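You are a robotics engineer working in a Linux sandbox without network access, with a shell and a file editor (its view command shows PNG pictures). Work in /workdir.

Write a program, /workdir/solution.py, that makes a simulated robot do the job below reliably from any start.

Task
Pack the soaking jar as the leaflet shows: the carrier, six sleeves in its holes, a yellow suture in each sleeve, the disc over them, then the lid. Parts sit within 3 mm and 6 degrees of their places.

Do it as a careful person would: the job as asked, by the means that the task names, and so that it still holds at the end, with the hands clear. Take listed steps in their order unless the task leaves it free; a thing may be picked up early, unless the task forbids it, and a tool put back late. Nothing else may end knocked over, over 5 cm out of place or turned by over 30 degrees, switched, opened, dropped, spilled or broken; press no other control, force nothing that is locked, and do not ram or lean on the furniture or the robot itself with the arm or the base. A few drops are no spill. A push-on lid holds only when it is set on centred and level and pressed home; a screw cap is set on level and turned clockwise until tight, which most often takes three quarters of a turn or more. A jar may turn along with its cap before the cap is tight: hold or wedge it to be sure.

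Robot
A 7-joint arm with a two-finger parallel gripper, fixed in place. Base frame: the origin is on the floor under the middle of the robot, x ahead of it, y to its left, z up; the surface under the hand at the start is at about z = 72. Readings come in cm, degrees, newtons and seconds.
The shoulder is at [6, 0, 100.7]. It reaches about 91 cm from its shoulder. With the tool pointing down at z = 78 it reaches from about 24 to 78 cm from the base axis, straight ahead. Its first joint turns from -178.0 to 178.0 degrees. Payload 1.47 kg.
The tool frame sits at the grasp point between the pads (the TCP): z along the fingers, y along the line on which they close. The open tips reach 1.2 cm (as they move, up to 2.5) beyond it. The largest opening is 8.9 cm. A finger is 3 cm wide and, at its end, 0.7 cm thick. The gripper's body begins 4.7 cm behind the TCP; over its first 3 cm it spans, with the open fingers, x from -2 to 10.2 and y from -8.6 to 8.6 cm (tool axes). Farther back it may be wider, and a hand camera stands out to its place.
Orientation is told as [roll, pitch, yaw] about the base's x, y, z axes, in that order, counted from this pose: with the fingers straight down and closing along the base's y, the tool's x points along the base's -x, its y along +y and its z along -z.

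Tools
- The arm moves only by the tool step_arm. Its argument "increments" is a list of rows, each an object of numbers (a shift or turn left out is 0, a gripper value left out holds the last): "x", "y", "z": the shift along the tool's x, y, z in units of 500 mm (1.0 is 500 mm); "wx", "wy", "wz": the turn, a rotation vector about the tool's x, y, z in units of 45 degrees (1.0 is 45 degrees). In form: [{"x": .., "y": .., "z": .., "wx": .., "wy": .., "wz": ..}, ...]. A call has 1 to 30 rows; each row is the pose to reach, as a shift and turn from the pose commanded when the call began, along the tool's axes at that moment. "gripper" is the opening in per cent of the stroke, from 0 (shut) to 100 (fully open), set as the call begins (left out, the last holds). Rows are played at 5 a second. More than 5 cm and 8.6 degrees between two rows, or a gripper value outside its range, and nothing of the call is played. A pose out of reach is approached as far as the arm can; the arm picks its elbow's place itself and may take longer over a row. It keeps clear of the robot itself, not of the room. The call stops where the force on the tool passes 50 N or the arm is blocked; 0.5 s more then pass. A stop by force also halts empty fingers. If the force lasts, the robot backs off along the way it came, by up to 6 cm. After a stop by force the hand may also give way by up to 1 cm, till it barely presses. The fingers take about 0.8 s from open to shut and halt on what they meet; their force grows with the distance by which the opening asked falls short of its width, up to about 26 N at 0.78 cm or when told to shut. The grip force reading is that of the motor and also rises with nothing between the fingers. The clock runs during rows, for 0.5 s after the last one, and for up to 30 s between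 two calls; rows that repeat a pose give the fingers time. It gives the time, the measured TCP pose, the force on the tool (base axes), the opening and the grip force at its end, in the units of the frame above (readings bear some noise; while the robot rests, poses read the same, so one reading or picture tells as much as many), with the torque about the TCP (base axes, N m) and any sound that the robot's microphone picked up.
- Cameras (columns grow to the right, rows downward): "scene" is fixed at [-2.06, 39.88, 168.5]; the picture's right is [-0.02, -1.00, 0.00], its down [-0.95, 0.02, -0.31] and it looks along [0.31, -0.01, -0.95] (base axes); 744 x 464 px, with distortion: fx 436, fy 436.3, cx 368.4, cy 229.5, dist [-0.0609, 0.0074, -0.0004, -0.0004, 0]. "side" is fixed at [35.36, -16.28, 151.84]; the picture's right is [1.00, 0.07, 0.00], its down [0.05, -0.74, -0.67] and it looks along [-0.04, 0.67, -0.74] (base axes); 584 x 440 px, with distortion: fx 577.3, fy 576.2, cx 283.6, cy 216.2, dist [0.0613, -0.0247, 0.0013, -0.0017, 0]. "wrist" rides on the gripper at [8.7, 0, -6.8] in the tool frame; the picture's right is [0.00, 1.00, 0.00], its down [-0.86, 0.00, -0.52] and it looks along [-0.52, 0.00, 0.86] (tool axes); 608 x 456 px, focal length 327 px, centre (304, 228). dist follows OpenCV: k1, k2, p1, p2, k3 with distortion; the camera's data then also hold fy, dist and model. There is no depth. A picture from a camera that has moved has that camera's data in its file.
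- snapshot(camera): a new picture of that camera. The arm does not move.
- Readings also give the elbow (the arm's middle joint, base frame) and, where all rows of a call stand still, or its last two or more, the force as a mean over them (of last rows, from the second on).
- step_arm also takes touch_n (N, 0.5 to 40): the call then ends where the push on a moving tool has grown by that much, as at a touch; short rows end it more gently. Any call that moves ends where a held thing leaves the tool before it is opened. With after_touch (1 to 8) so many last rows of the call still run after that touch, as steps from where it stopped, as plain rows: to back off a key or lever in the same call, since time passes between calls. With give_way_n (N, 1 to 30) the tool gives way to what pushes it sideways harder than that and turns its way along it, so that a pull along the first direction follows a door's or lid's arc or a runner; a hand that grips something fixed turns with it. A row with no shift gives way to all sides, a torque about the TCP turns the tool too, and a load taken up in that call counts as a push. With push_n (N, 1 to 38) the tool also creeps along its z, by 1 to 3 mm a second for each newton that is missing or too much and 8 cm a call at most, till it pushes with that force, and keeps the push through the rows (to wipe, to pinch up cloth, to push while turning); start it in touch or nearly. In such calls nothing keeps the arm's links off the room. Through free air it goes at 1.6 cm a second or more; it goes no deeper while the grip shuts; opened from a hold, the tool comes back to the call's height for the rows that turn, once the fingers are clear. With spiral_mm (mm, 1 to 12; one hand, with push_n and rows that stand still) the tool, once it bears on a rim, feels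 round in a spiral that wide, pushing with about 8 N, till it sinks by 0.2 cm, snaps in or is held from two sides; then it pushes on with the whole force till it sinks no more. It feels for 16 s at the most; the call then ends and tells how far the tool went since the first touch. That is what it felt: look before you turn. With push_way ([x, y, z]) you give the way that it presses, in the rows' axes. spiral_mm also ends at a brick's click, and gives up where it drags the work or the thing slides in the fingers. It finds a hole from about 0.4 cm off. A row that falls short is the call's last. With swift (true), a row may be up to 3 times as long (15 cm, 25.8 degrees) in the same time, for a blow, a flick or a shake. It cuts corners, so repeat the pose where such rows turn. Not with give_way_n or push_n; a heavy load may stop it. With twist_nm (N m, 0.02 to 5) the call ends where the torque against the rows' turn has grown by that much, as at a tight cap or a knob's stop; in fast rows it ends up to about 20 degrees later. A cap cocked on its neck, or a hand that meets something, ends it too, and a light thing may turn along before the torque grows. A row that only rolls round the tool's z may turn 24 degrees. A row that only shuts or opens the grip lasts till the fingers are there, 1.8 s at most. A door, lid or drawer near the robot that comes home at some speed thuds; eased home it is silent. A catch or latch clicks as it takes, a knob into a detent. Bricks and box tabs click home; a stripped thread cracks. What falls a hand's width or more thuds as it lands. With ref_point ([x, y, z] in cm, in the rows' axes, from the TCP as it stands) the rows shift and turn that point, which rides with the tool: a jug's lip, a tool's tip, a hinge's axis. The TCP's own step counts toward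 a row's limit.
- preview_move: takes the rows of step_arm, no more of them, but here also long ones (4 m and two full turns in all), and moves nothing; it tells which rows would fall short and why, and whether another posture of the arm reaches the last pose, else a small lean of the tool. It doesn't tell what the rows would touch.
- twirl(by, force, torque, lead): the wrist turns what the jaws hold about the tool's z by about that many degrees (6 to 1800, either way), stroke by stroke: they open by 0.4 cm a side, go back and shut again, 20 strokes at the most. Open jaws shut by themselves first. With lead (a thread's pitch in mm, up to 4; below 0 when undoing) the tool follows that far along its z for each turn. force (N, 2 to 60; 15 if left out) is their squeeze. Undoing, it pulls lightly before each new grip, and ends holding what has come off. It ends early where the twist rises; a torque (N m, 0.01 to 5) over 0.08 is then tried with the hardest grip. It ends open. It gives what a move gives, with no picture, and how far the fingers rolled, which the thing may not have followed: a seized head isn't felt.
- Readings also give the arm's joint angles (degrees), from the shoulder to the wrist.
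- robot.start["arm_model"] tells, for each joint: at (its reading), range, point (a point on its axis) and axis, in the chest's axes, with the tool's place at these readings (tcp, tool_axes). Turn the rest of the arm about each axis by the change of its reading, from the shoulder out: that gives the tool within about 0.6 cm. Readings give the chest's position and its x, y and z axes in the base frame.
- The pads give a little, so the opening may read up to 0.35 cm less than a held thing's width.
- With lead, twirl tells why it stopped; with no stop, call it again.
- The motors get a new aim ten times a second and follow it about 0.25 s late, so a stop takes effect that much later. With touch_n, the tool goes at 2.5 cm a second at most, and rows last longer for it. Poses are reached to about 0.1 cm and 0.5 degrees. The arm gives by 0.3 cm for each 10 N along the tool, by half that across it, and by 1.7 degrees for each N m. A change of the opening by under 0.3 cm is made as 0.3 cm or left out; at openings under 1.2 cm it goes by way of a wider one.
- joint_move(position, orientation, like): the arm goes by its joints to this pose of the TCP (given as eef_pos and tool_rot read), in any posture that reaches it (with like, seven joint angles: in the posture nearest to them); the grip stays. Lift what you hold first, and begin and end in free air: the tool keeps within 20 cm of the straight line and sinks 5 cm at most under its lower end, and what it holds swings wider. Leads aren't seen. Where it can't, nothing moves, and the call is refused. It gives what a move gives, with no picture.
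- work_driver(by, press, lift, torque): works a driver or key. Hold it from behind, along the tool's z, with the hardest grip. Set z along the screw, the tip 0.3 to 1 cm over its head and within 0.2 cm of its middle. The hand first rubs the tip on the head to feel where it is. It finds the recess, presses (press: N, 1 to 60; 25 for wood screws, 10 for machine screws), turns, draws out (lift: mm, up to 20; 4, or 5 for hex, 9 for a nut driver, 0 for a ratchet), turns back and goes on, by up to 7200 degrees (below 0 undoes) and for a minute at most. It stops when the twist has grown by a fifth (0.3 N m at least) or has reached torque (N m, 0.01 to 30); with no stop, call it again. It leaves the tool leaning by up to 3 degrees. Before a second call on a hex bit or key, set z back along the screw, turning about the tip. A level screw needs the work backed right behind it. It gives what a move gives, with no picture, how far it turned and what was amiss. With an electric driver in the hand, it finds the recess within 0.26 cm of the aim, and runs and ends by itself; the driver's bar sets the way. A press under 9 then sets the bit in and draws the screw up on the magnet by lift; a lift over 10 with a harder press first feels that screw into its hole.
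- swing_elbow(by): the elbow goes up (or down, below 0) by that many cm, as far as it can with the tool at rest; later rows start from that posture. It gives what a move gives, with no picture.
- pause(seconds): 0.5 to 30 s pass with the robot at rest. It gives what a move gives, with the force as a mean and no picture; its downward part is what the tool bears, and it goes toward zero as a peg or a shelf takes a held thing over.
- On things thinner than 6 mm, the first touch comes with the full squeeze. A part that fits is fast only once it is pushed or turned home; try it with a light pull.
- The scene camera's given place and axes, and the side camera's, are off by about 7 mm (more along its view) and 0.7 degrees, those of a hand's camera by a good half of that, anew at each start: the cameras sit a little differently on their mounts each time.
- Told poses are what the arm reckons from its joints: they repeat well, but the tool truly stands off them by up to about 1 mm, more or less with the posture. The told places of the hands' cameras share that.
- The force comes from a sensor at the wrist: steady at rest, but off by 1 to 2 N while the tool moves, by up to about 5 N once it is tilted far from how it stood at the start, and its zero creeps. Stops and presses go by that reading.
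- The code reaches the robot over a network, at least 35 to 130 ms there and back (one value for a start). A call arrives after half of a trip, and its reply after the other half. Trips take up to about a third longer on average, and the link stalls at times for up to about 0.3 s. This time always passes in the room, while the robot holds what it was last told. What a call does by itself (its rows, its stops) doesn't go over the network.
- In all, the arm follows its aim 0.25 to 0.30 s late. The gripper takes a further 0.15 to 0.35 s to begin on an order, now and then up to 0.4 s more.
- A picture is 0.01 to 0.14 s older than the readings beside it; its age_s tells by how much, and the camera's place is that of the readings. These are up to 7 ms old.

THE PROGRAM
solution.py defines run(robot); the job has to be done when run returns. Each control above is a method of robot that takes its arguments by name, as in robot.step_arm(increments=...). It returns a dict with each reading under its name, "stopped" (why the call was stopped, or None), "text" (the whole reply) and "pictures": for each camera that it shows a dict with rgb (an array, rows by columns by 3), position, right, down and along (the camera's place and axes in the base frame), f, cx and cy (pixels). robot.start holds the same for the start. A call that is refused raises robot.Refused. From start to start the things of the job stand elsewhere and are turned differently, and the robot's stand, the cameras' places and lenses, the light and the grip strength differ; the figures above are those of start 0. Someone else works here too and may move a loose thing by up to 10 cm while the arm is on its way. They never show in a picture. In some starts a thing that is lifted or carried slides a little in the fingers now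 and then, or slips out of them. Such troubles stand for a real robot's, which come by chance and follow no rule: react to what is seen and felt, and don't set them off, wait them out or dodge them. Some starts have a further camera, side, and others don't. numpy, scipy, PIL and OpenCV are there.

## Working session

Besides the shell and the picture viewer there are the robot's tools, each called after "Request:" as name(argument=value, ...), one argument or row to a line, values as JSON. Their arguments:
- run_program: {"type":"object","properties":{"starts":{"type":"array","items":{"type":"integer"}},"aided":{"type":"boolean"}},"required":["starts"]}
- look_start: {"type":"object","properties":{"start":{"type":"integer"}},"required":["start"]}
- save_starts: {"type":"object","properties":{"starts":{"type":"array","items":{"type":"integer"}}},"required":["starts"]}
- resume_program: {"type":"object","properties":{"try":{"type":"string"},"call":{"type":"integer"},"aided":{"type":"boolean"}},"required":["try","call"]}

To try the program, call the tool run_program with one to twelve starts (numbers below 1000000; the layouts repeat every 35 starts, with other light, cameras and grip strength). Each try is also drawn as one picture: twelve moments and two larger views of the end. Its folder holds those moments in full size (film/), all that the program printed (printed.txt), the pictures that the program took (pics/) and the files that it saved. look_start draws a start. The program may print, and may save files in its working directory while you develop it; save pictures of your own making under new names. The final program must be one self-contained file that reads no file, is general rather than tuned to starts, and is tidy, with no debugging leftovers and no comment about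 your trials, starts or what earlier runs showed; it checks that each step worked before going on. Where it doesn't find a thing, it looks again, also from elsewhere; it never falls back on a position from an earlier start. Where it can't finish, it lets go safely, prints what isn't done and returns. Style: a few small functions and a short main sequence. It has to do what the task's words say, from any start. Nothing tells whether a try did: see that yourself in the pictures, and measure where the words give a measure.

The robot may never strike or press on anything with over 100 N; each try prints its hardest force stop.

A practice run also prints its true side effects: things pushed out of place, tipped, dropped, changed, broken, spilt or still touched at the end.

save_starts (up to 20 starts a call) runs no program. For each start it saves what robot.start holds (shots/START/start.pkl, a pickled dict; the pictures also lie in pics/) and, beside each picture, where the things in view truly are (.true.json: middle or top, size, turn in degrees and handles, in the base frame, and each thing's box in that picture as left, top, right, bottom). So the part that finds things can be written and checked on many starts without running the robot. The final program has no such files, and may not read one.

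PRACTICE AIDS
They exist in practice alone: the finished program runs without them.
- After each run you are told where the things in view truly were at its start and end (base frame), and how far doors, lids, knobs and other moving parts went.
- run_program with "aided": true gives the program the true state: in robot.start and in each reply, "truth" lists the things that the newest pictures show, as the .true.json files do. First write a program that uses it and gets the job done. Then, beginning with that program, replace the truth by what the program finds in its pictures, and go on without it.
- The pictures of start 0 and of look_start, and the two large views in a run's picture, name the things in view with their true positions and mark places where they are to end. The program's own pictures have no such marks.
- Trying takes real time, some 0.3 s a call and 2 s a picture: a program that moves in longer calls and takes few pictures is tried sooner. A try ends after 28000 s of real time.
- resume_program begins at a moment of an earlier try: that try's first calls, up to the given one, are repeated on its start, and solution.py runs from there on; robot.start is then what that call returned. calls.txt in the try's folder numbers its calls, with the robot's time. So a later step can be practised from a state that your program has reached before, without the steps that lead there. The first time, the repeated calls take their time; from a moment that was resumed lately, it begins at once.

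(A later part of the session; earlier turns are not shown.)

```bash
cd /workdir && mkdir -p dev && cat > dev/summ.py <<'E'
import pickle, json, glob, numpy as np
for s in range(35):
    try: d=pickle.load(open(f'shots/{s}/start.pkl','rb'))
    except Exception as e: print(s,e); continue
    th={}
    for f in glob.glob(f'shots/{s}/pics/*.true.json'):
        for t in json.load(open(f))['things']:
            th[(t['name'],tuple(t['centre']))]=t
    print(s,d['eef_pos'],d['tool_rot'],d['joint angles'],list(d['pictures']), 'chest',d['chest position'])
    by={}
    for (n,c),t in th.items(): by.setdefault(n,[]).append(t)
    for n,l in by.items():
        print('    ',n,len(l),l[0]['centre'],l[-1]['centre'] if len(l)>1 else '',l[0]['size'],l[0]['yaw'],l[0]['foot_top_z'], 'r=%.0f'%np.hypot(*l[0]['centre'][:2]))
E
python3 dev/summ.py
```

```text
0 [28.41, 40.58, 107.99] [0.0, 0.0, 0.0] [60.6, -3.0, 0.5, 101.7, 0.0, 81.2, -118.9] ['scene', 'wrist', 'side'] chest [0.01, 0.0, 100.71]
     suture carrier 1 [28.2, 44.8, 77.5]  [9.4, 9.4, 11.0] -58.0 [72.0, 83.0] r=53
     needle sleeve 6 [8.3, 59.2, 75.5] [19.1, 48.8, 75.5] [0.9, 0.9, 5.8] -44.0 [72.6, 78.4] r=60
     suture hank 6 [31.7, 33.2, 75.7] [42.2, 22.6, 75.7] [0.5, 0.5, 6.2] -45.0 [72.6, 78.8] r=46
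     hold-down disc 1 [34.5, 67.2, 72.8]  [7.6, 7.6, 1.6] -73.0 [72.0, 73.6] r=76
     glass soaking jar 1 [42.6, 54.7, 76.0]  [10.6, 10.6, 8.0] 119.0 [72.0, 80.0] r=69
     domed lid 1 [52.0, 30.4, 75.5]  [11.0, 11.0, 7.0] -34.0 [72.0, 79.0] r=60
1 [44.28, 29.82, 104.74] [0.0, 0.0, -0.1] [35.5, 1.1, 2.5, 102.4, 0.0, 76.5, -142.0] ['scene', 'wrist', 'side'] chest [0.0, 0.01, 100.69]
     suture carrier 1 [53.9, 48.4, 77.5]  [9.4, 9.4, 11.0] -40.0 [72.0, 83.0] r=72
     needle sleeve 6 [16.6, 68.7, 75.5] [25.3, 56.4, 75.5] [0.9, 0.9, 5.8] -55.0 [72.6, 78.4] r=71
     suture hank 6 [42.6, 35.4, 75.7] [56.6, 30.2, 75.7] [0.5, 0.5, 6.2] -20.0 [72.6, 78.8] r=55
     hold-down disc 1 [32.7, 73.2, 72.8]  [7.6, 7.6, 1.6] 114.0 [72.0, 73.6] r=80
     glass soaking jar 1 [45.1, 59.4, 76.0]  [10.6, 10.6, 8.0] -154.0 [72.0, 80.0] r=75
     domed lid 1 [69.0, 37.2, 75.5]  [11.0, 11.0, 7.0] 161.0 [72.0, 79.0] r=78
2 [8.51, 46.9, 103.45] [0.0, 0.0, 0.0] [84.4, -1.8, 2.5, 107.9, 0.1, 73.9, -93.1] ['scene', 'wrist', 'side'] chest [0.0, 0.0, 100.69]
     suture carrier 1 [29.5, 41.1, 77.5]  [9.4, 9.4, 11.0] -173.0 [72.0, 83.0] r=51
     needle sleeve 6 [9.6, 59.1, 75.5] [20.6, 49.0, 75.5] [0.9, 0.9, 5.8] -42.0 [72.6, 78.4] r=60
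     suture hank 6 [38.3, 32.3, 75.7] [47.7, 20.6, 75.7] [0.5, 0.5, 6.2] -51.0 [72.6, 78.8] r=50
     hold-down disc 1 [18.0, 66.5, 72.8]  [7.6, 7.6, 1.6] -108.0 [72.0, 73.6] r=69
     glass soaking jar 1 [45.2, 52.7, 76.0]  [10.6, 10.6, 8.0] 56.0 [72.0, 80.0] r=69
     domed lid 1 [58.8, 29.2, 75.5]  [11.0, 11.0, 7.0] -72.0 [72.0, 79.0] r=66
3 [16.5, 34.37, 102.33] [0.0, 0.0, -0.1] [71.9, -23.0, 1.0, 130.2, 0.4, 72.9, -107.2] ['scene', 'wrist', 'side'] chest [0.01, 0.0, 100.72]
     suture carrier 1 [21.7, 43.5, 77.5]  [9.4, 9.4, 11.0] -46.0 [72.0, 83.0] r=49
     needle sleeve 6 [-3.1, 58.7, 75.5] [8.6, 49.3, 75.5] [0.9, 0.9, 5.8] -38.0 [72.6, 78.4] r=59
     suture hank 6 [25.1, 31.0, 75.7] [35.8, 20.4, 75.7] [0.5, 0.5, 6.2] -45.0 [72.6, 78.8] r=40
     hold-down disc 1 [11.9, 64.5, 72.8]  [7.6, 7.6, 1.6] -1.0 [72.0, 73.6] r=66
     glass soaking jar 1 [30.3, 57.8, 76.0]  [10.6, 10.6, 8.0] 76.0 [72.0, 80.0] r=65
     domed lid 1 [42.6, 47.1, 75.5]  [11.0, 11.0, 7.0] 153.0 [72.0, 79.0] r=64
4 [9.2, 47.82, 102.43] [-0.1, 0.0, -0.1] [85.7, 0.2, 0.6, 107.2, 0.0, 72.6, -93.7] ['scene', 'wrist', 'side'] chest [0.0, 0.0, 100.71]
     suture carrier 1 [22.2, 53.2, 77.5]  [9.4, 9.4, 11.0] 25.0 [72.0, 83.0] r=58
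     needle sleeve 6 [0.9, 74.6, 75.5] [9.1, 62.0, 75.5] [0.9, 0.9, 5.8] -57.0 [72.6, 78.4] r=75
     suture hank 6 [30.9, 42.0, 75.7] [41.0, 31.0, 75.7] [0.5, 0.5, 6.2] -47.0 [72.6, 78.8] r=52
     hold-down disc 1 [15.6, 75.9, 72.8]  [7.6, 7.6, 1.6] 71.0 [72.0, 73.6] r=77
     glass soaking jar 1 [35.6, 60.7, 76.0]  [10.6, 10.6, 8.0] -67.0 [72.0, 80.0] r=70
     domed lid 1 [48.4, 48.2, 75.5]  [11.0, 11.0, 7.0] -147.0 [72.0, 79.0] r=68
5 [1.98, 42.3, 102.21] [0.0, 0.0, 0.0] [93.4, -10.3, 1.9, 118.9, 0.3, 71.4, -84.8] ['scene', 'wrist', 'side'] chest [0.01, -0.01, 100.7]
     suture carrier 1 [22.5, 46.1, 77.5]  [9.4, 9.4, 11.0] -93.0 [72.0, 83.0] r=51
     needle sleeve 6 [1.9, 61.9, 75.5] [14.9, 54.5, 75.5] [0.9, 0.9, 5.8] -29.0 [72.6, 78.4] r=62
     suture hank 6 [28.3, 36.8, 75.7] [39.7, 27.0, 75.7] [0.5, 0.5, 6.2] -41.0 [72.6, 78.8] r=46
     hold-down disc 1 [18.4, 74.8, 72.8]  [7.6, 7.6, 1.6] -10.0 [72.0, 73.6] r=77
     glass soaking jar 1 [32.5, 57.8, 76.0]  [10.6, 10.6, 8.0] -39.0 [72.0, 80.0] r=66
     domed lid 1 [44.8, 43.4, 75.5]  [11.0, 11.0, 7.0] -119.0 [72.0, 79.0] r=62
6 [28.35, 24.26, 101.34] [-0.1, 0.0, 0.1] [46.4, -28.9, 0.8, 136.3, 0.4, 72.7, -133.2] ['scene', 'wrist', 'side'] chest [-0.01, -0.0, 100.69]
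     suture carrier 1 [20.0, 43.6, 77.5]  [9.4, 9.4, 11.0] -73.0 [72.0, 83.0] r=48
     needle sleeve 6 [-2.0, 58.0, 75.5] [10.0, 49.0, 75.5] [0.9, 0.9, 5.8] -37.0 [72.6, 78.4] r=58
     suture hank 6 [29.8, 38.2, 75.7] [34.7, 24.0, 75.7] [0.5, 0.5, 6.2] -71.0 [72.6, 78.8] r=48
     hold-down disc 1 [21.4, 68.0, 72.8]  [7.6, 7.6, 1.6] 11.0 [72.0, 73.6] r=71
     glass soaking jar 1 [32.4, 53.4, 76.0]  [10.6, 10.6, 8.0] -3.0 [72.0, 80.0] r=62
     domed lid 1 [48.5, 37.3, 75.5]  [11.0, 11.0, 7.0] 93.0 [72.0, 79.0] r=61
7 [21.69, 32.92, 106.72] [-0.1, 0.0, -0.1] [65.4, -22.1, -0.7, 122.3, -0.3, 79.9, -115.1] ['scene', 'wrist', 'side'] chest [0.02, 0.01, 100.7]
     suture carrier 1 [31.2, 47.2, 77.5]  [9.4, 9.4, 11.0] -49.0 [72.0, 83.0] r=57
     needle sleeve 6 [7.5, 62.0, 75.5] [17.9, 51.2, 75.5] [0.9, 0.9, 5.8] -46.0 [72.6, 78.4] r=62
     suture hank 6 [36.5, 35.2, 75.7] [48.4, 26.1, 75.7] [0.5, 0.5, 6.2] -37.0 [72.6, 78.8] r=51
     hold-down disc 1 [27.3, 67.2, 72.8]  [7.6, 7.6, 1.6] 70.0 [72.0, 73.6] r=73
     glass soaking jar 1 [43.7, 60.8, 76.0]  [10.6, 10.6, 8.0] -42.0 [72.0, 80.0] r=75
     domed lid 1 [55.7, 45.5, 75.5]  [11.0, 11.0, 7.0] -39.0 [72.0, 79.0] r=72
8 [31.85, 42.84, 102.17] [0.0, 0.0, 0.0] [58.7, 4.3, 0.2, 102.8, 0.0, 72.9, -121.1] ['scene', 'wrist', 'side'] chest [0.0, -0.01, 100.71]
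     suture carrier 1 [17.3, 50.3, 77.5]  [9.4, 9.4, 11.0] -50.0 [72.0, 83.0] r=53
     needle sleeve 6 [-0.9, 69.2, 75.5] [8.8, 57.7, 75.5] [0.9, 0.9, 5.8] -50.0 [72.6, 78.4] r=69
     suture hank 5 [26.5, 40.9, 75.7] [35.7, 33.3, 75.7] [0.5, 0.5, 6.2] -40.0 [72.6, 78.8] r=49
     hold-down disc 1 [14.1, 69.5, 72.8]  [7.6, 7.6, 1.6] 90.0 [72.0, 73.6] r=71
     glass soaking jar 1 [30.1, 64.2, 76.0]  [10.6, 10.6, 8.0] 153.0 [72.0, 80.0] r=71
     domed lid 1 [42.5, 52.8, 75.5]  [11.0, 11.0, 7.0] -168.0 [72.0, 79.0] r=68
     hank block 1 [30.0, 38.0, 73.4]  [19.0, 4.5, 2.8] -40.0 [72.0, 74.8] r=48
9 [19.49, 48.24, 98.36] [0.0, 0.0, 0.0] [73.9, 5.3, 0.5, 107.8, -0.1, 66.9, -105.6] ['scene', 'wrist', 'side'] chest [-0.02, -0.01, 100.7]
     suture carrier 1 [30.8, 42.1, 77.5]  [9.4, 9.4, 11.0] -131.0 [72.0, 83.0] r=52
     needle sleeve 6 [11.7, 58.7, 75.5] [25.1, 52.0, 75.5] [0.9, 0.9, 5.8] -27.0 [72.6, 78.4] r=60
     suture hank 6 [40.4, 32.6, 75.7] [52.8, 24.1, 75.7] [0.5, 0.5, 6.2] -34.0 [72.6, 78.8] r=52
     hold-down disc 1 [47.9, 59.3, 72.8]  [7.6, 7.6, 1.6] 85.0 [72.0, 73.6] r=76
     glass soaking jar 1 [21.0, 73.3, 76.0]  [10.6, 10.6, 8.0] -136.0 [72.0, 80.0] r=76
     domed lid 1 [54.1, 45.8, 75.5]  [11.0, 11.0, 7.0] -116.0 [72.0, 79.0] r=71
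10 [36.0, 15.4, 104.65] [0.0, 0.0, 0.0] [65.3, -32.8, -29.3, 129.5, -15.6, 80.2, -137.2] ['scene', 'wrist', 'side'] chest [-0.01, 0.01, 100.7]
     suture carrier 1 [30.3, 56.6, 77.5]  [9.4, 9.4, 11.0] -100.0 [72.0, 83.0] r=64
     needle sleeve 6 [0.8, 67.0, 75.5] [12.4, 57.4, 75.5] [0.9, 0.9, 5.8] -39.0 [72.6, 78.4] r=67
     suture hank 6 [31.2, 39.8, 75.7] [40.8, 28.3, 75.7] [0.5, 0.5, 6.2] -50.0 [72.6, 78.8] r=51
     hold-down disc 1 [8.9, 80.0, 72.8]  [7.6, 7.6, 1.6] 170.0 [72.0, 73.6] r=80
     glass soaking jar 1 [20.2, 66.6, 76.0]  [10.6, 10.6, 8.0] -50.0 [72.0, 80.0] r=70
     domed lid 1 [48.0, 45.3, 75.5]  [11.0, 11.0, 7.0] -118.0 [72.0, 79.0] r=66
11 [12.67, 36.92, 106.07] [0.0, 0.0, 0.0] [79.9, -20.2, -0.1, 121.8, 0.0, 78.4, -100.2] ['scene', 'wrist', 'side'] chest [0.01, -0.01, 100.7]
     suture carrier 1 [34.3, 42.3, 77.5]  [9.4, 9.4, 11.0] 148.0 [72.0, 83.0] r=54
     needle sleeve 6 [13.6, 58.8, 75.5] [24.1, 48.2, 75.5] [0.9, 0.9, 5.8] -45.0 [72.6, 78.4] r=60
     suture hank 6 [41.6, 31.3, 75.7] [53.3, 21.9, 75.7] [0.5, 0.5, 6.2] -39.0 [72.6, 78.8] r=52
     hold-down disc 1 [24.2, 66.0, 72.8]  [7.6, 7.6, 1.6] 154.0 [72.0, 73.6] r=70
     glass soaking jar 1 [40.3, 57.9, 76.0]  [10.6, 10.6, 8.0] 90.0 [72.0, 80.0] r=71
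     domed lid 1 [55.5, 40.8, 75.5]  [11.0, 11.0, 7.0] -102.0 [72.0, 79.0] r=69
12 [40.18, 8.45, 104.46] [0.0, 0.0, 0.0] [68.8, -35.9, -41.6, 126.9, -23.1, 82.2, -143.6] ['scene', 'wrist', 'side'] chest [0.0, -0.0, 100.71]
     suture carrier 1 [20.8, 40.1, 77.5]  [9.4, 9.4, 11.0] -40.0 [72.0, 83.0] r=45
     needle sleeve 6 [3.4, 56.5, 75.5] [15.0, 47.1, 75.5] [0.9, 0.9, 5.8] -39.0 [72.6, 78.4] r=57
     suture hank 5 [29.8, 29.7, 75.7] [40.5, 24.3, 75.7] [0.5, 0.5, 6.2] -27.0 [72.6, 78.8] r=42
     hold-down disc 1 [24.8, 55.4, 72.8]  [7.6, 7.6, 1.6] 68.0 [72.0, 73.6] r=61
     glass soaking jar 1 [41.7, 48.6, 76.0]  [10.6, 10.6, 8.0] -163.0 [72.0, 80.0] r=64
     domed lid 1 [54.0, 30.3, 75.5]  [11.0, 11.0, 7.0] -100.0 [72.0, 79.0] r=62
     suture packet 1 [57.1, 9.0, 72.8]  [9.5, 4.8, 1.6] 46.0 [72.0, 73.6] r=58
13 [16.26, 43.39, 97.78] [0.0, 0.0, -0.1] [73.6, -4.8, 3.0, 120.5, 0.3, 64.3, -103.5] ['scene', 'wrist', 'side'] chest [-0.0, -0.01, 100.72]
     suture carrier 1 [20.4, 52.5, 77.5]  [9.4, 9.4, 11.0] -176.0 [72.0, 83.0] r=56
     needle sleeve 6 [0.9, 70.8, 75.5] [11.0, 59.8, 75.5] [0.9, 0.9, 5.8] -48.0 [72.6, 78.4] r=71
     suture hank 6 [29.7, 45.9, 75.7] [42.0, 37.3, 75.7] [0.5, 0.5, 6.2] -35.0 [72.6, 78.8] r=55
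     hold-down disc 1 [17.2, 73.1, 72.8]  [7.6, 7.6, 1.6] 54.0 [72.0, 73.6] r=75
     glass soaking jar 1 [28.4, 65.7, 76.0]  [10.6, 10.6, 8.0] 133.0 [72.0, 80.0] r=72
     domed lid 1 [51.1, 48.4, 75.5]  [11.0, 11.0, 7.0] 179.0 [72.0, 79.0] r=70
14 [21.52, 44.78, 106.82] [0.0, -0.1, 0.0] [70.0, -1.1, 0.9, 101.5, -0.1, 79.6, -109.1] ['scene', 'wrist', 'side'] chest [0.01, -0.01, 100.71]
     suture carrier 1 [28.5, 54.0, 77.5]  [9.4, 9.4, 11.0] -32.0 [72.0, 83.0] r=61
     needle sleeve 6 [9.4, 75.5, 75.5] [16.7, 62.3, 75.5] [0.9, 0.9, 5.8] -61.0 [72.6, 78.4] r=76
     suture hank 6 [35.5, 45.3, 75.7] [45.4, 34.0, 75.7] [0.5, 0.5, 6.2] -49.0 [72.6, 78.8] r=58
     hold-down disc 1 [22.5, 77.1, 72.8]  [7.6, 7.6, 1.6] -91.0 [72.0, 73.6] r=80
     glass soaking jar 1 [39.3, 62.0, 76.0]  [10.6, 10.6, 8.0] 137.0 [72.0, 80.0] r=73
     domed lid 1 [51.1, 47.2, 75.5]  [11.0, 11.0, 7.0] 25.0 [72.0, 79.0] r=70
15 [5.16, 48.85, 102.25] [0.0, 0.0, 0.0] [90.0, 2.0, 1.1, 105.5, 0.0, 72.5, -88.9] ['scene', 'wrist', 'side'] chest [-0.02, -0.0, 100.7]
     suture carrier 1 [21.2, 45.2, 77.5]  [9.4, 9.4, 11.0] -45.0 [72.0, 83.0] r=50
     needle sleeve 6 [13.3, 74.7, 75.5] [16.4, 60.0, 75.5] [0.9, 0.9, 5.8] -78.0 [72.6, 78.4] r=76
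     suture hank 6 [33.0, 35.4, 75.7] [43.1, 24.3, 75.7] [0.5, 0.5, 6.2] -48.0 [72.6, 78.8] r=48
     hold-down disc 1 [32.5, 79.3, 72.8]  [7.6, 7.6, 1.6] 175.0 [72.0, 73.6] r=86
     glass soaking jar 1 [34.8, 60.3, 76.0]  [10.6, 10.6, 8.0] -13.0 [72.0, 80.0] r=70
     domed lid 1 [52.8, 38.7, 75.5]  [11.0, 11.0, 7.0] 88.0 [72.0, 79.0] r=65
16 [47.26, 4.94, 107.15] [0.0, 0.0, 0.0] [87.9, -35.3, -60.6, 111.0, -30.2, 88.4, -146.5] ['scene', 'wrist', 'side'] chest [0.01, 0.01, 100.7]
     suture carrier 1 [32.8, 42.7, 77.5]  [9.4, 9.4, 11.0] -32.0 [72.0, 83.0] r=54
     needle sleeve 6 [15.5, 59.8, 75.5] [24.8, 48.1, 75.5] [0.9, 0.9, 5.8] -52.0 [72.6, 78.4] r=62
     suture hank 6 [48.0, 31.2, 75.7] [61.7, 25.2, 75.7] [0.5, 0.5, 6.2] -24.0 [72.6, 78.8] r=57
     hold-down disc 1 [33.2, 71.7, 72.8]  [7.6, 7.6, 1.6] 93.0 [72.0, 73.6] r=79
     glass soaking jar 1 [43.3, 55.5, 76.0]  [10.6, 10.6, 8.0] 171.0 [72.0, 80.0] r=70
     domed lid 1 [59.3, 42.7, 75.5]  [11.0, 11.0, 7.0] 41.0 [72.0, 79.0] r=73
17 [19.34, 48.67, 105.24] [0.0, 0.0, -0.1] [74.0, 5.0, 0.7, 97.0, -0.1, 78.1, -105.2] ['scene', 'wrist', 'side'] chest [-0.01, 0.01, 100.7]
     suture carrier 1 [35.8, 48.8, 77.5]  [9.4, 9.4, 11.0] -39.0 [72.0, 83.0] r=61
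     needle sleeve 6 [14.7, 63.7, 75.5] [25.7, 53.5, 75.5] [0.9, 0.9, 5.8] -43.0 [72.6, 78.4] r=65
     suture hank 6 [46.1, 37.0, 75.7] [57.4, 27.2, 75.7] [0.5, 0.5, 6.2] -41.0 [72.6, 78.8] r=59
     hold-down disc 1 [24.2, 72.2, 72.8]  [7.6, 7.6, 1.6] -99.0 [72.0, 73.6] r=76
     glass soaking jar 1 [45.9, 66.0, 76.0]  [10.6, 10.6, 8.0] -57.0 [72.0, 80.0] r=80
     domed lid 1 [58.2, 45.8, 75.5]  [11.0, 11.0, 7.0] -167.0 [72.0, 79.0] r=74
18 [42.02, 29.24, 102.56] [0.1, -0.1, -0.1] [38.8, -2.9, 0.2, 110.6, 0.0, 72.2, -140.9] ['scene', 'wrist', 'side'] chest [0.01, 0.0, 100.71]
     suture carrier 1 [19.9, 63.2, 77.5]  [9.4, 9.4, 11.0] -155.0 [72.0, 83.0] r=66
     needle sleeve 6 [14.6, 51.3, 75.5] [23.4, 39.1, 75.5] [0.9, 0.9, 5.8] -54.0 [72.6, 78.4] r=53
     suture hank 6 [32.3, 33.7, 75.7] [44.5, 25.0, 75.7] [0.5, 0.5, 6.2] -36.0 [72.6, 78.8] r=47
     hold-down disc 1 [31.3, 70.4, 72.8]  [7.6, 7.6, 1.6] 152.0 [72.0, 73.6] r=77
     glass soaking jar 1 [35.6, 49.3, 76.0]  [10.6, 10.6, 8.0] 119.0 [72.0, 80.0] r=61
     domed lid 1 [53.4, 32.8, 75.5]  [11.0, 11.0, 7.0] -164.0 [72.0, 79.0] r=63
19 [23.54, 42.17, 105.97] [-0.1, 0.0, 0.2] [64.9, -4.4, 2.5, 106.5, 0.2, 78.0, -112.9] ['scene', 'wrist', 'side'] chest [0.01, 0.0, 100.69]
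     suture carrier 1 [29.0, 38.6, 77.5]  [9.4, 9.4, 11.0] -154.0 [72.0, 83.0] r=48
     needle sleeve 6 [5.8, 57.8, 75.5] [18.9, 50.5, 75.5] [0.9, 0.9, 5.8] -29.0 [72.6, 78.4] r=58
     suture hank 6 [39.1, 26.2, 75.7] [53.0, 20.7, 75.7] [0.5, 0.5, 6.2] -22.0 [72.6, 78.8] r=47
     hold-down disc 1 [22.2, 61.4, 72.8]  [7.6, 7.6, 1.6] -95.0 [72.0, 73.6] r=65
     glass soaking jar 1 [38.5, 54.5, 76.0]  [10.6, 10.6, 8.0] -98.0 [72.0, 80.0] r=67
     domed lid 1 [49.9, 39.2, 75.5]  [11.0, 11.0, 7.0] 34.0 [72.0, 79.0] r=63
20 [26.53, 41.79, 98.08] [0.0, 0.0, 0.0] [62.1, -1.2, 1.7, 116.0, 0.0, 65.2, -116.2] ['scene', 'wrist', 'side'] chest [-0.0, 0.0, 100.69]
     suture carrier 1 [37.7, 47.9, 77.5]  [9.4, 9.4, 11.0] 110.0 [72.0, 83.0] r=61
     needle sleeve 6 [15.0, 68.0, 75.5] [25.7, 57.5, 75.5] [0.9, 0.9, 5.8] -44.0 [72.6, 78.4] r=70
     suture hank 6 [52.2, 39.7, 75.7] [59.7, 26.7, 75.7] [0.5, 0.5, 6.2] -60.0 [72.6, 78.8] r=66
     hold-down disc 1 [32.7, 66.6, 72.8]  [7.6, 7.6, 1.6] 143.0 [72.0, 73.6] r=74
     glass soaking jar 1 [49.4, 62.1, 76.0]  [10.6, 10.6, 8.0] -78.0 [72.0, 80.0] r=79
     domed lid 1 [67.4, 46.4, 75.5]  [11.0, 11.0, 7.0] -155.0 [72.0, 79.0] r=82
21 [6.54, 36.51, 105.51] [0.0, 0.0, 0.0] [88.5, -22.2, 0.5, 124.3, 0.2, 77.9, -91.1] ['scene', 'wrist', 'side'] chest [-0.01, -0.01, 100.7]
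     suture carrier 1 [28.2, 38.4, 77.5]  [9.4, 9.4, 11.0] 33.0 [72.0, 83.0] r=48
     needle sleeve 6 [5.6, 50.3, 75.5] [17.5, 41.1, 75.5] [0.9, 0.9, 5.8] -38.0 [72.6, 78.4] r=51
     suture hank 6 [31.9, 24.9, 75.7] [42.8, 14.6, 75.7] [0.5, 0.5, 6.2] -43.0 [72.6, 78.8] r=40
     hold-down disc 1 [25.2, 62.3, 72.8]  [7.6, 7.6, 1.6] 62.0 [72.0, 73.6] r=67
     glass soaking jar 1 [35.0, 50.2, 76.0]  [10.6, 10.6, 8.0] 49.0 [72.0, 80.0] r=61
     domed lid 1 [53.4, 32.3, 75.5]  [11.0, 11.0, 7.0] 57.0 [72.0, 79.0] r=62
22 [26.32, 27.82, 103.46] [0.0, 0.0, 0.0] [53.7, -26.3, 0.2, 130.9, 0.1, 75.4, -126.2] ['scene', 'wrist', 'side'] chest [0.0, -0.0, 100.7]
     suture carrier 1 [22.8, 46.4, 77.5]  [9.4, 9.4, 11.0] -68.0 [72.0, 83.0] r=52
     needle sleeve 6 [1.5, 68.4, 75.5] [10.7, 56.6, 75.5] [0.9, 0.9, 5.8] -52.0 [72.6, 78.4] r=68
     suture hank 6 [35.1, 42.8, 75.7] [41.0, 29.0, 75.7] [0.5, 0.5, 6.2] -67.0 [72.6, 78.8] r=55
     hold-down disc 1 [24.7, 76.1, 72.8]  [7.6, 7.6, 1.6] -169.0 [72.0, 73.6] r=80
     glass soaking jar 1 [29.7, 60.8, 76.0]  [10.6, 10.6, 8.0] 13.0 [72.0, 80.0] r=68
     domed lid 1 [46.0, 48.5, 75.5]  [11.0, 11.0, 7.0] 165.0 [72.0, 79.0] r=67
23 [44.94, 11.03, 100.71] [0.0, 0.0, -0.1] [95.7, -40.0, -62.8, 122.4, -35.4, 80.7, -133.7] ['scene', 'wrist', 'side'] chest [0.01, -0.01, 100.68]
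     suture carrier 1 [30.7, 45.5, 77.5]  [9.4, 9.4, 11.0] -44.0 [72.0, 83.0] r=55
     needle sleeve 6 [8.8, 61.0, 75.5] [19.2, 50.2, 75.5] [0.9, 0.9, 5.8] -46.0 [72.6, 78.4] r=62
     suture hank 6 [40.4, 33.9, 75.7] [49.7, 22.1, 75.7] [0.5, 0.5, 6.2] -52.0 [72.6, 78.8] r=53
     hold-down disc 1 [20.1, 74.2, 72.8]  [7.6, 7.6, 1.6] 79.0 [72.0, 73.6] r=77
     glass soaking jar 1 [27.4, 63.0, 76.0]  [10.6, 10.6, 8.0] 128.0 [72.0, 80.0] r=69
     domed lid 1 [49.9, 48.8, 75.5]  [11.0, 11.0, 7.0] 137.0 [72.0, 79.0] r=70
24 [44.33, 13.34, 98.51] [0.0, 0.0, 0.0] [94.9, -34.6, -63.2, 125.6, -31.9, 74.2, -134.0] ['scene', 'wrist', 'side'] chest [-0.01, -0.01, 100.7]
     suture carrier 1 [32.9, 51.2, 77.5]  [9.4, 9.4, 11.0] -29.0 [72.0, 83.0] r=61
     needle sleeve 6 [10.8, 72.9, 75.5] [24.3, 66.3, 75.5] [0.9, 0.9, 5.8] -26.0 [72.6, 78.4] r=74
     suture hank 6 [38.4, 40.5, 75.7] [48.7, 29.7, 75.7] [0.5, 0.5, 6.2] -46.0 [72.6, 78.8] r=56
     hold-down disc 1 [33.9, 76.4, 72.8]  [7.6, 7.6, 1.6] 77.0 [72.0, 73.6] r=84
     glass soaking jar 1 [45.0, 64.9, 76.0]  [10.6, 10.6, 8.0] -147.0 [72.0, 80.0] r=79
     domed lid 1 [52.1, 47.2, 75.5]  [11.0, 11.0, 7.0] -144.0 [72.0, 79.0] r=70
25 [17.73, 38.43, 104.49] [0.0, 0.0, 0.0] [73.7, -15.0, -0.5, 119.7, -0.1, 75.4, -106.8] ['scene', 'wrist', 'side'] chest [0.02, -0.01, 100.72]
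     suture carrier 1 [24.9, 36.1, 77.5]  [9.4, 9.4, 11.0] 57.0 [72.0, 83.0] r=44
     needle sleeve 6 [7.4, 52.5, 75.5] [21.7, 47.8, 75.5] [0.9, 0.9, 5.8] -18.0 [72.6, 78.4] r=53
     suture hank 6 [34.7, 25.1, 75.7] [48.3, 18.9, 75.7] [0.5, 0.5, 6.2] -24.0 [72.6, 78.8] r=43
     hold-down disc 1 [23.3, 65.7, 72.8]  [7.6, 7.6, 1.6] -121.0 [72.0, 73.6] r=70
     glass soaking jar 1 [36.6, 49.0, 76.0]  [10.6, 10.6, 8.0] -117.0 [72.0, 80.0] r=61
     domed lid 1 [50.0, 31.9, 75.5]  [11.0, 11.0, 7.0] 48.0 [72.0, 79.0] r=59
26 [18.31, 33.34, 102.41] [0.0, 0.1, 0.0] [70.8, -23.9, -0.9, 130.8, -0.4, 73.2, -109.9] ['scene', 'wrist', 'side'] chest [-0.0, 0.01, 100.72]
     suture carrier 1 [29.6, 41.2, 77.5]  [9.4, 9.4, 11.0] 32.0 [72.0, 83.0] r=51
     needle sleeve 6 [9.7, 56.9, 75.5] [20.9, 46.9, 75.5] [0.9, 0.9, 5.8] -42.0 [72.6, 78.4] r=58
     suture hank 6 [40.8, 35.9, 75.7] [45.9, 21.8, 75.7] [0.5, 0.5, 6.2] -70.0 [72.6, 78.8] r=54
     hold-down disc 1 [22.4, 61.1, 72.8]  [7.6, 7.6, 1.6] 37.0 [72.0, 73.6] r=65
     glass soaking jar 1 [43.3, 50.6, 76.0]  [10.6, 10.6, 8.0] 27.0 [72.0, 80.0] r=67
     domed lid 1 [60.2, 36.6, 75.5]  [11.0, 11.0, 7.0] 16.0 [72.0, 79.0] r=70
27 [7.98, 46.0, 105.91] [-0.1, 0.0, 0.0] [85.2, -3.7, 2.3, 105.9, 0.2, 77.8, -92.6] ['scene', 'wrist', 'side'] chest [-0.01, -0.01, 100.7]
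     suture carrier 1 [30.5, 46.0, 77.5]  [9.4, 9.4, 11.0] -114.0 [72.0, 83.0] r=55
     needle sleeve 6 [10.7, 73.8, 75.5] [23.7, 66.2, 75.5] [0.9, 0.9, 5.8] -30.0 [72.6, 78.4] r=75
     suture hank 6 [38.8, 38.4, 75.7] [52.0, 31.4, 75.7] [0.5, 0.5, 6.2] -28.0 [72.6, 78.8] r=55
     hold-down disc 1 [36.0, 74.9, 72.8]  [7.6, 7.6, 1.6] 170.0 [72.0, 73.6] r=83
     glass soaking jar 1 [42.9, 57.5, 76.0]  [10.6, 10.6, 8.0] -74.0 [72.0, 80.0] r=72
     domed lid 1 [63.0, 50.2, 75.5]  [11.0, 11.0, 7.0] 64.0 [72.0, 79.0] r=81
28 [39.17, -0.79, 106.06] [0.0, 0.0, -0.1] [53.4, -40.4, -38.8, 127.2, -24.0, 86.6, -156.5] ['scene', 'wrist', 'side'] chest [0.01, -0.01, 100.69]
     suture carrier 1 [32.0, 36.1, 77.5]  [9.4, 9.4, 11.0] -66.0 [72.0, 83.0] r=48
     needle sleeve 6 [11.7, 54.5, 75.5] [21.6, 43.3, 75.5] [0.9, 0.9, 5.8] -49.0 [72.6, 78.4] r=56
     suture hank 6 [40.2, 24.4, 75.7] [53.6, 17.6, 75.7] [0.5, 0.5, 6.2] -27.0 [72.6, 78.8] r=47
     hold-down disc 1 [37.4, 58.2, 72.8]  [7.6, 7.6, 1.6] 163.0 [72.0, 73.6] r=69
     glass soaking jar 1 [48.5, 48.0, 76.0]  [10.6, 10.6, 8.0] 172.0 [72.0, 80.0] r=68
     domed lid 1 [61.5, 31.2, 75.5]  [11.0, 11.0, 7.0] -155.0 [72.0, 79.0] r=69
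29 [33.99, 13.27, 99.09] [0.1, 0.0, -0.1] [56.7, -36.9, -25.6, 142.3, -15.8, 72.4, -139.4] ['scene', 'wrist', 'side'] chest [0.01, 0.0, 100.7]
     suture carrier 1 [35.7, 47.8, 77.5]  [9.4, 9.4, 11.0] 30.0 [72.0, 83.0] r=60
     needle sleeve 6 [14.8, 63.4, 75.5] [27.5, 55.5, 75.5] [0.9, 0.9, 5.8] -32.0 [72.6, 78.4] r=65
     suture hank 6 [46.8, 35.5, 75.7] [57.9, 25.5, 75.7] [0.5, 0.5, 6.2] -42.0 [72.6, 78.8] r=59
     hold-down disc 1 [41.9, 68.2, 72.8]  [7.6, 7.6, 1.6] -133.0 [72.0, 73.6] r=80
     glass soaking jar 1 [51.7, 60.0, 76.0]  [10.6, 10.6, 8.0] 12.0 [72.0, 80.0] r=79
     domed lid 1 [63.1, 41.6, 75.5]  [11.0, 11.0, 7.0] -110.0 [72.0, 79.0] r=76
30 [-0.62, 40.2, 104.53] [0.0, 0.1, -0.2] [98.1, -13.9, 1.1, 118.6, 0.3, 75.4, -80.7] ['scene', 'wrist', 'side'] chest [-0.01, -0.01, 100.69]
     suture carrier 1 [34.6, 51.8, 77.5]  [9.4, 9.4, 11.0] 42.0 [72.0, 83.0] r=62
     needle sleeve 6 [12.3, 67.3, 75.5] [21.3, 55.3, 75.5] [0.9, 0.9, 5.8] -53.0 [72.6, 78.4] r=68
     suture hank 6 [39.9, 40.4, 75.7] [49.3, 28.8, 75.7] [0.5, 0.5, 6.2] -51.0 [72.6, 78.8] r=57
     hold-down disc 1 [24.9, 74.3, 72.8]  [7.6, 7.6, 1.6] -66.0 [72.0, 73.6] r=78
     glass soaking jar 1 [41.6, 65.4, 76.0]  [10.6, 10.6, 8.0] 143.0 [72.0, 80.0] r=78
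     domed lid 1 [53.9, 52.9, 75.5]  [11.0, 11.0, 7.0] 48.0 [72.0, 79.0] r=76
31 [41.08, 21.38, 104.46] [0.0, 0.0, 0.0] [58.6, -14.7, -24.1, 118.1, -6.2, 75.5, -143.2] ['scene', 'wrist', 'side'] chest [0.01, 0.0, 100.71]
     suture carrier 1 [21.7, 48.1, 77.5]  [9.4, 9.4, 11.0] -31.0 [72.0, 83.0] r=53
     needle sleeve 6 [-0.4, 64.1, 75.5] [11.5, 54.9, 75.5] [0.9, 0.9, 5.8] -38.0 [72.6, 78.4] r=64
     suture hank 6 [29.6, 37.0, 75.7] [40.8, 26.9, 75.7] [0.5, 0.5, 6.2] -42.0 [72.6, 78.8] r=47
     hold-down disc 1 [22.5, 75.5, 72.8]  [7.6, 7.6, 1.6] 156.0 [72.0, 73.6] r=79
     glass soaking jar 1 [37.5, 55.9, 76.0]  [10.6, 10.6, 8.0] -97.0 [72.0, 80.0] r=67
     domed lid 1 [49.3, 39.5, 75.5]  [11.0, 11.0, 7.0] -146.0 [72.0, 79.0] r=63
32 [40.8, 32.08, 102.49] [0.0, 0.0, 0.0] [42.6, -1.0, 0.1, 108.6, 0.0, 72.4, -137.2] ['scene', 'wrist', 'side'] chest [-0.0, 0.0, 100.71]
     suture carrier 1 [33.5, 49.3, 77.5]  [9.4, 9.4, 11.0] -23.0 [72.0, 83.0] r=60
     needle sleeve 6 [18.7, 73.3, 75.5] [27.7, 61.2, 75.5] [0.9, 0.9, 5.8] -53.0 [72.6, 78.4] r=76
     suture hank 6 [43.4, 40.4, 75.7] [51.0, 27.5, 75.7] [0.5, 0.5, 6.2] -60.0 [72.6, 78.8] r=59
     hold-down disc 1 [35.9, 68.4, 72.8]  [7.6, 7.6, 1.6] 35.0 [72.0, 73.6] r=77
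     glass soaking jar 1 [48.5, 60.6, 76.0]  [10.6, 10.6, 8.0] 98.0 [72.0, 80.0] r=78
     domed lid 1 [60.3, 41.4, 75.5]  [11.0, 11.0, 7.0] -142.0 [72.0, 79.0] r=73
33 [2.46, 45.61, 100.08] [0.0, 0.0, -0.1] [93.4, -3.5, 1.0, 115.3, 0.1, 68.2, -85.6] ['scene', 'wrist', 'side'] chest [-0.01, -0.01, 100.7]
     suture carrier 1 [23.7, 45.6, 77.5]  [9.4, 9.4, 11.0] -135.0 [72.0, 83.0] r=51
     needle sleeve 6 [4.5, 73.2, 75.5] [9.5, 59.1, 75.5] [0.9, 0.9, 5.8] -70.0 [72.6, 78.4] r=73
     suture hank 6 [33.3, 40.0, 75.7] [43.1, 28.7, 75.7] [0.5, 0.5, 6.2] -49.0 [72.6, 78.8] r=52
     hold-down disc 1 [24.1, 72.2, 72.8]  [7.6, 7.6, 1.6] -27.0 [72.0, 73.6] r=76
     glass soaking jar 1 [33.9, 57.2, 76.0]  [10.6, 10.6, 8.0] -44.0 [72.0, 80.0] r=66
     domed lid 1 [45.3, 49.0, 75.5]  [11.0, 11.0, 7.0] -49.0 [72.0, 79.0] r=67
34 [11.43, 35.97, 98.83] [0.0, 0.0, 0.0] [81.1, -21.4, 0.3, 134.6, 0.1, 66.7, -98.6] ['scene', 'wrist', 'side'] chest [-0.02, -0.0, 100.71]
     suture carrier 1 [24.1, 48.9, 77.5]  [9.4, 9.4, 11.0] -82.0 [72.0, 83.0] r=55
     needle sleeve 6 [4.7, 70.8, 75.5] [13.1, 58.4, 75.5] [0.9, 0.9, 5.8] -56.0 [72.6, 78.4] r=71
     suture hank 6 [36.7, 43.1, 75.7] [47.1, 32.4, 75.7] [0.5, 0.5, 6.2] -46.0 [72.6, 78.8] r=57
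     hold-down disc 1 [18.0, 76.0, 72.8]  [7.6, 7.6, 1.6] -62.0 [72.0, 73.6] r=78
     glass soaking jar 1 [32.2, 68.7, 76.0]  [10.6, 10.6, 8.0] 163.0 [72.0, 80.0] r=76
     domed lid 1 [40.3, 54.6, 75.5]  [11.0, 11.0, 7.0] 43.0 [72.0, 79.0] r=68
```

```bash
cd /workdir && cat > dev/sheet.py <<'E'
import pickle, sys, numpy as np, cv2
def sheet(cam, ss, out, cols=3, sc=1.0):
    ims=[]
    for s in ss:
        d=pickle.load(open(f'shots/{s}/start.pkl','rb'))
        im=d['pictures'][cam]['rgb'][:,:,::-1].copy()
        im=cv2.resize(im,(620,420)) if cam!='wrist' else im
        cv2.putText(im,str(s),(5,25),0,0.8,(0,0,255),2)
        ims.append(im)
    while len(ims)%cols: ims.append(ims[0]*0)
    cv2.imwrite(out,np.vstack([np.hstack(ims[i:i+cols]) for i in range(0,len(ims),cols)]))
sheet('scene',range(1,10),'dev/scene_a.png')
sheet('wrist',range(1,10),'dev/wrist_a.png')
sheet('side',range(1,10),'dev/side_a.png')
E
python3 dev/sheet.py
```

```text
(no output)
```

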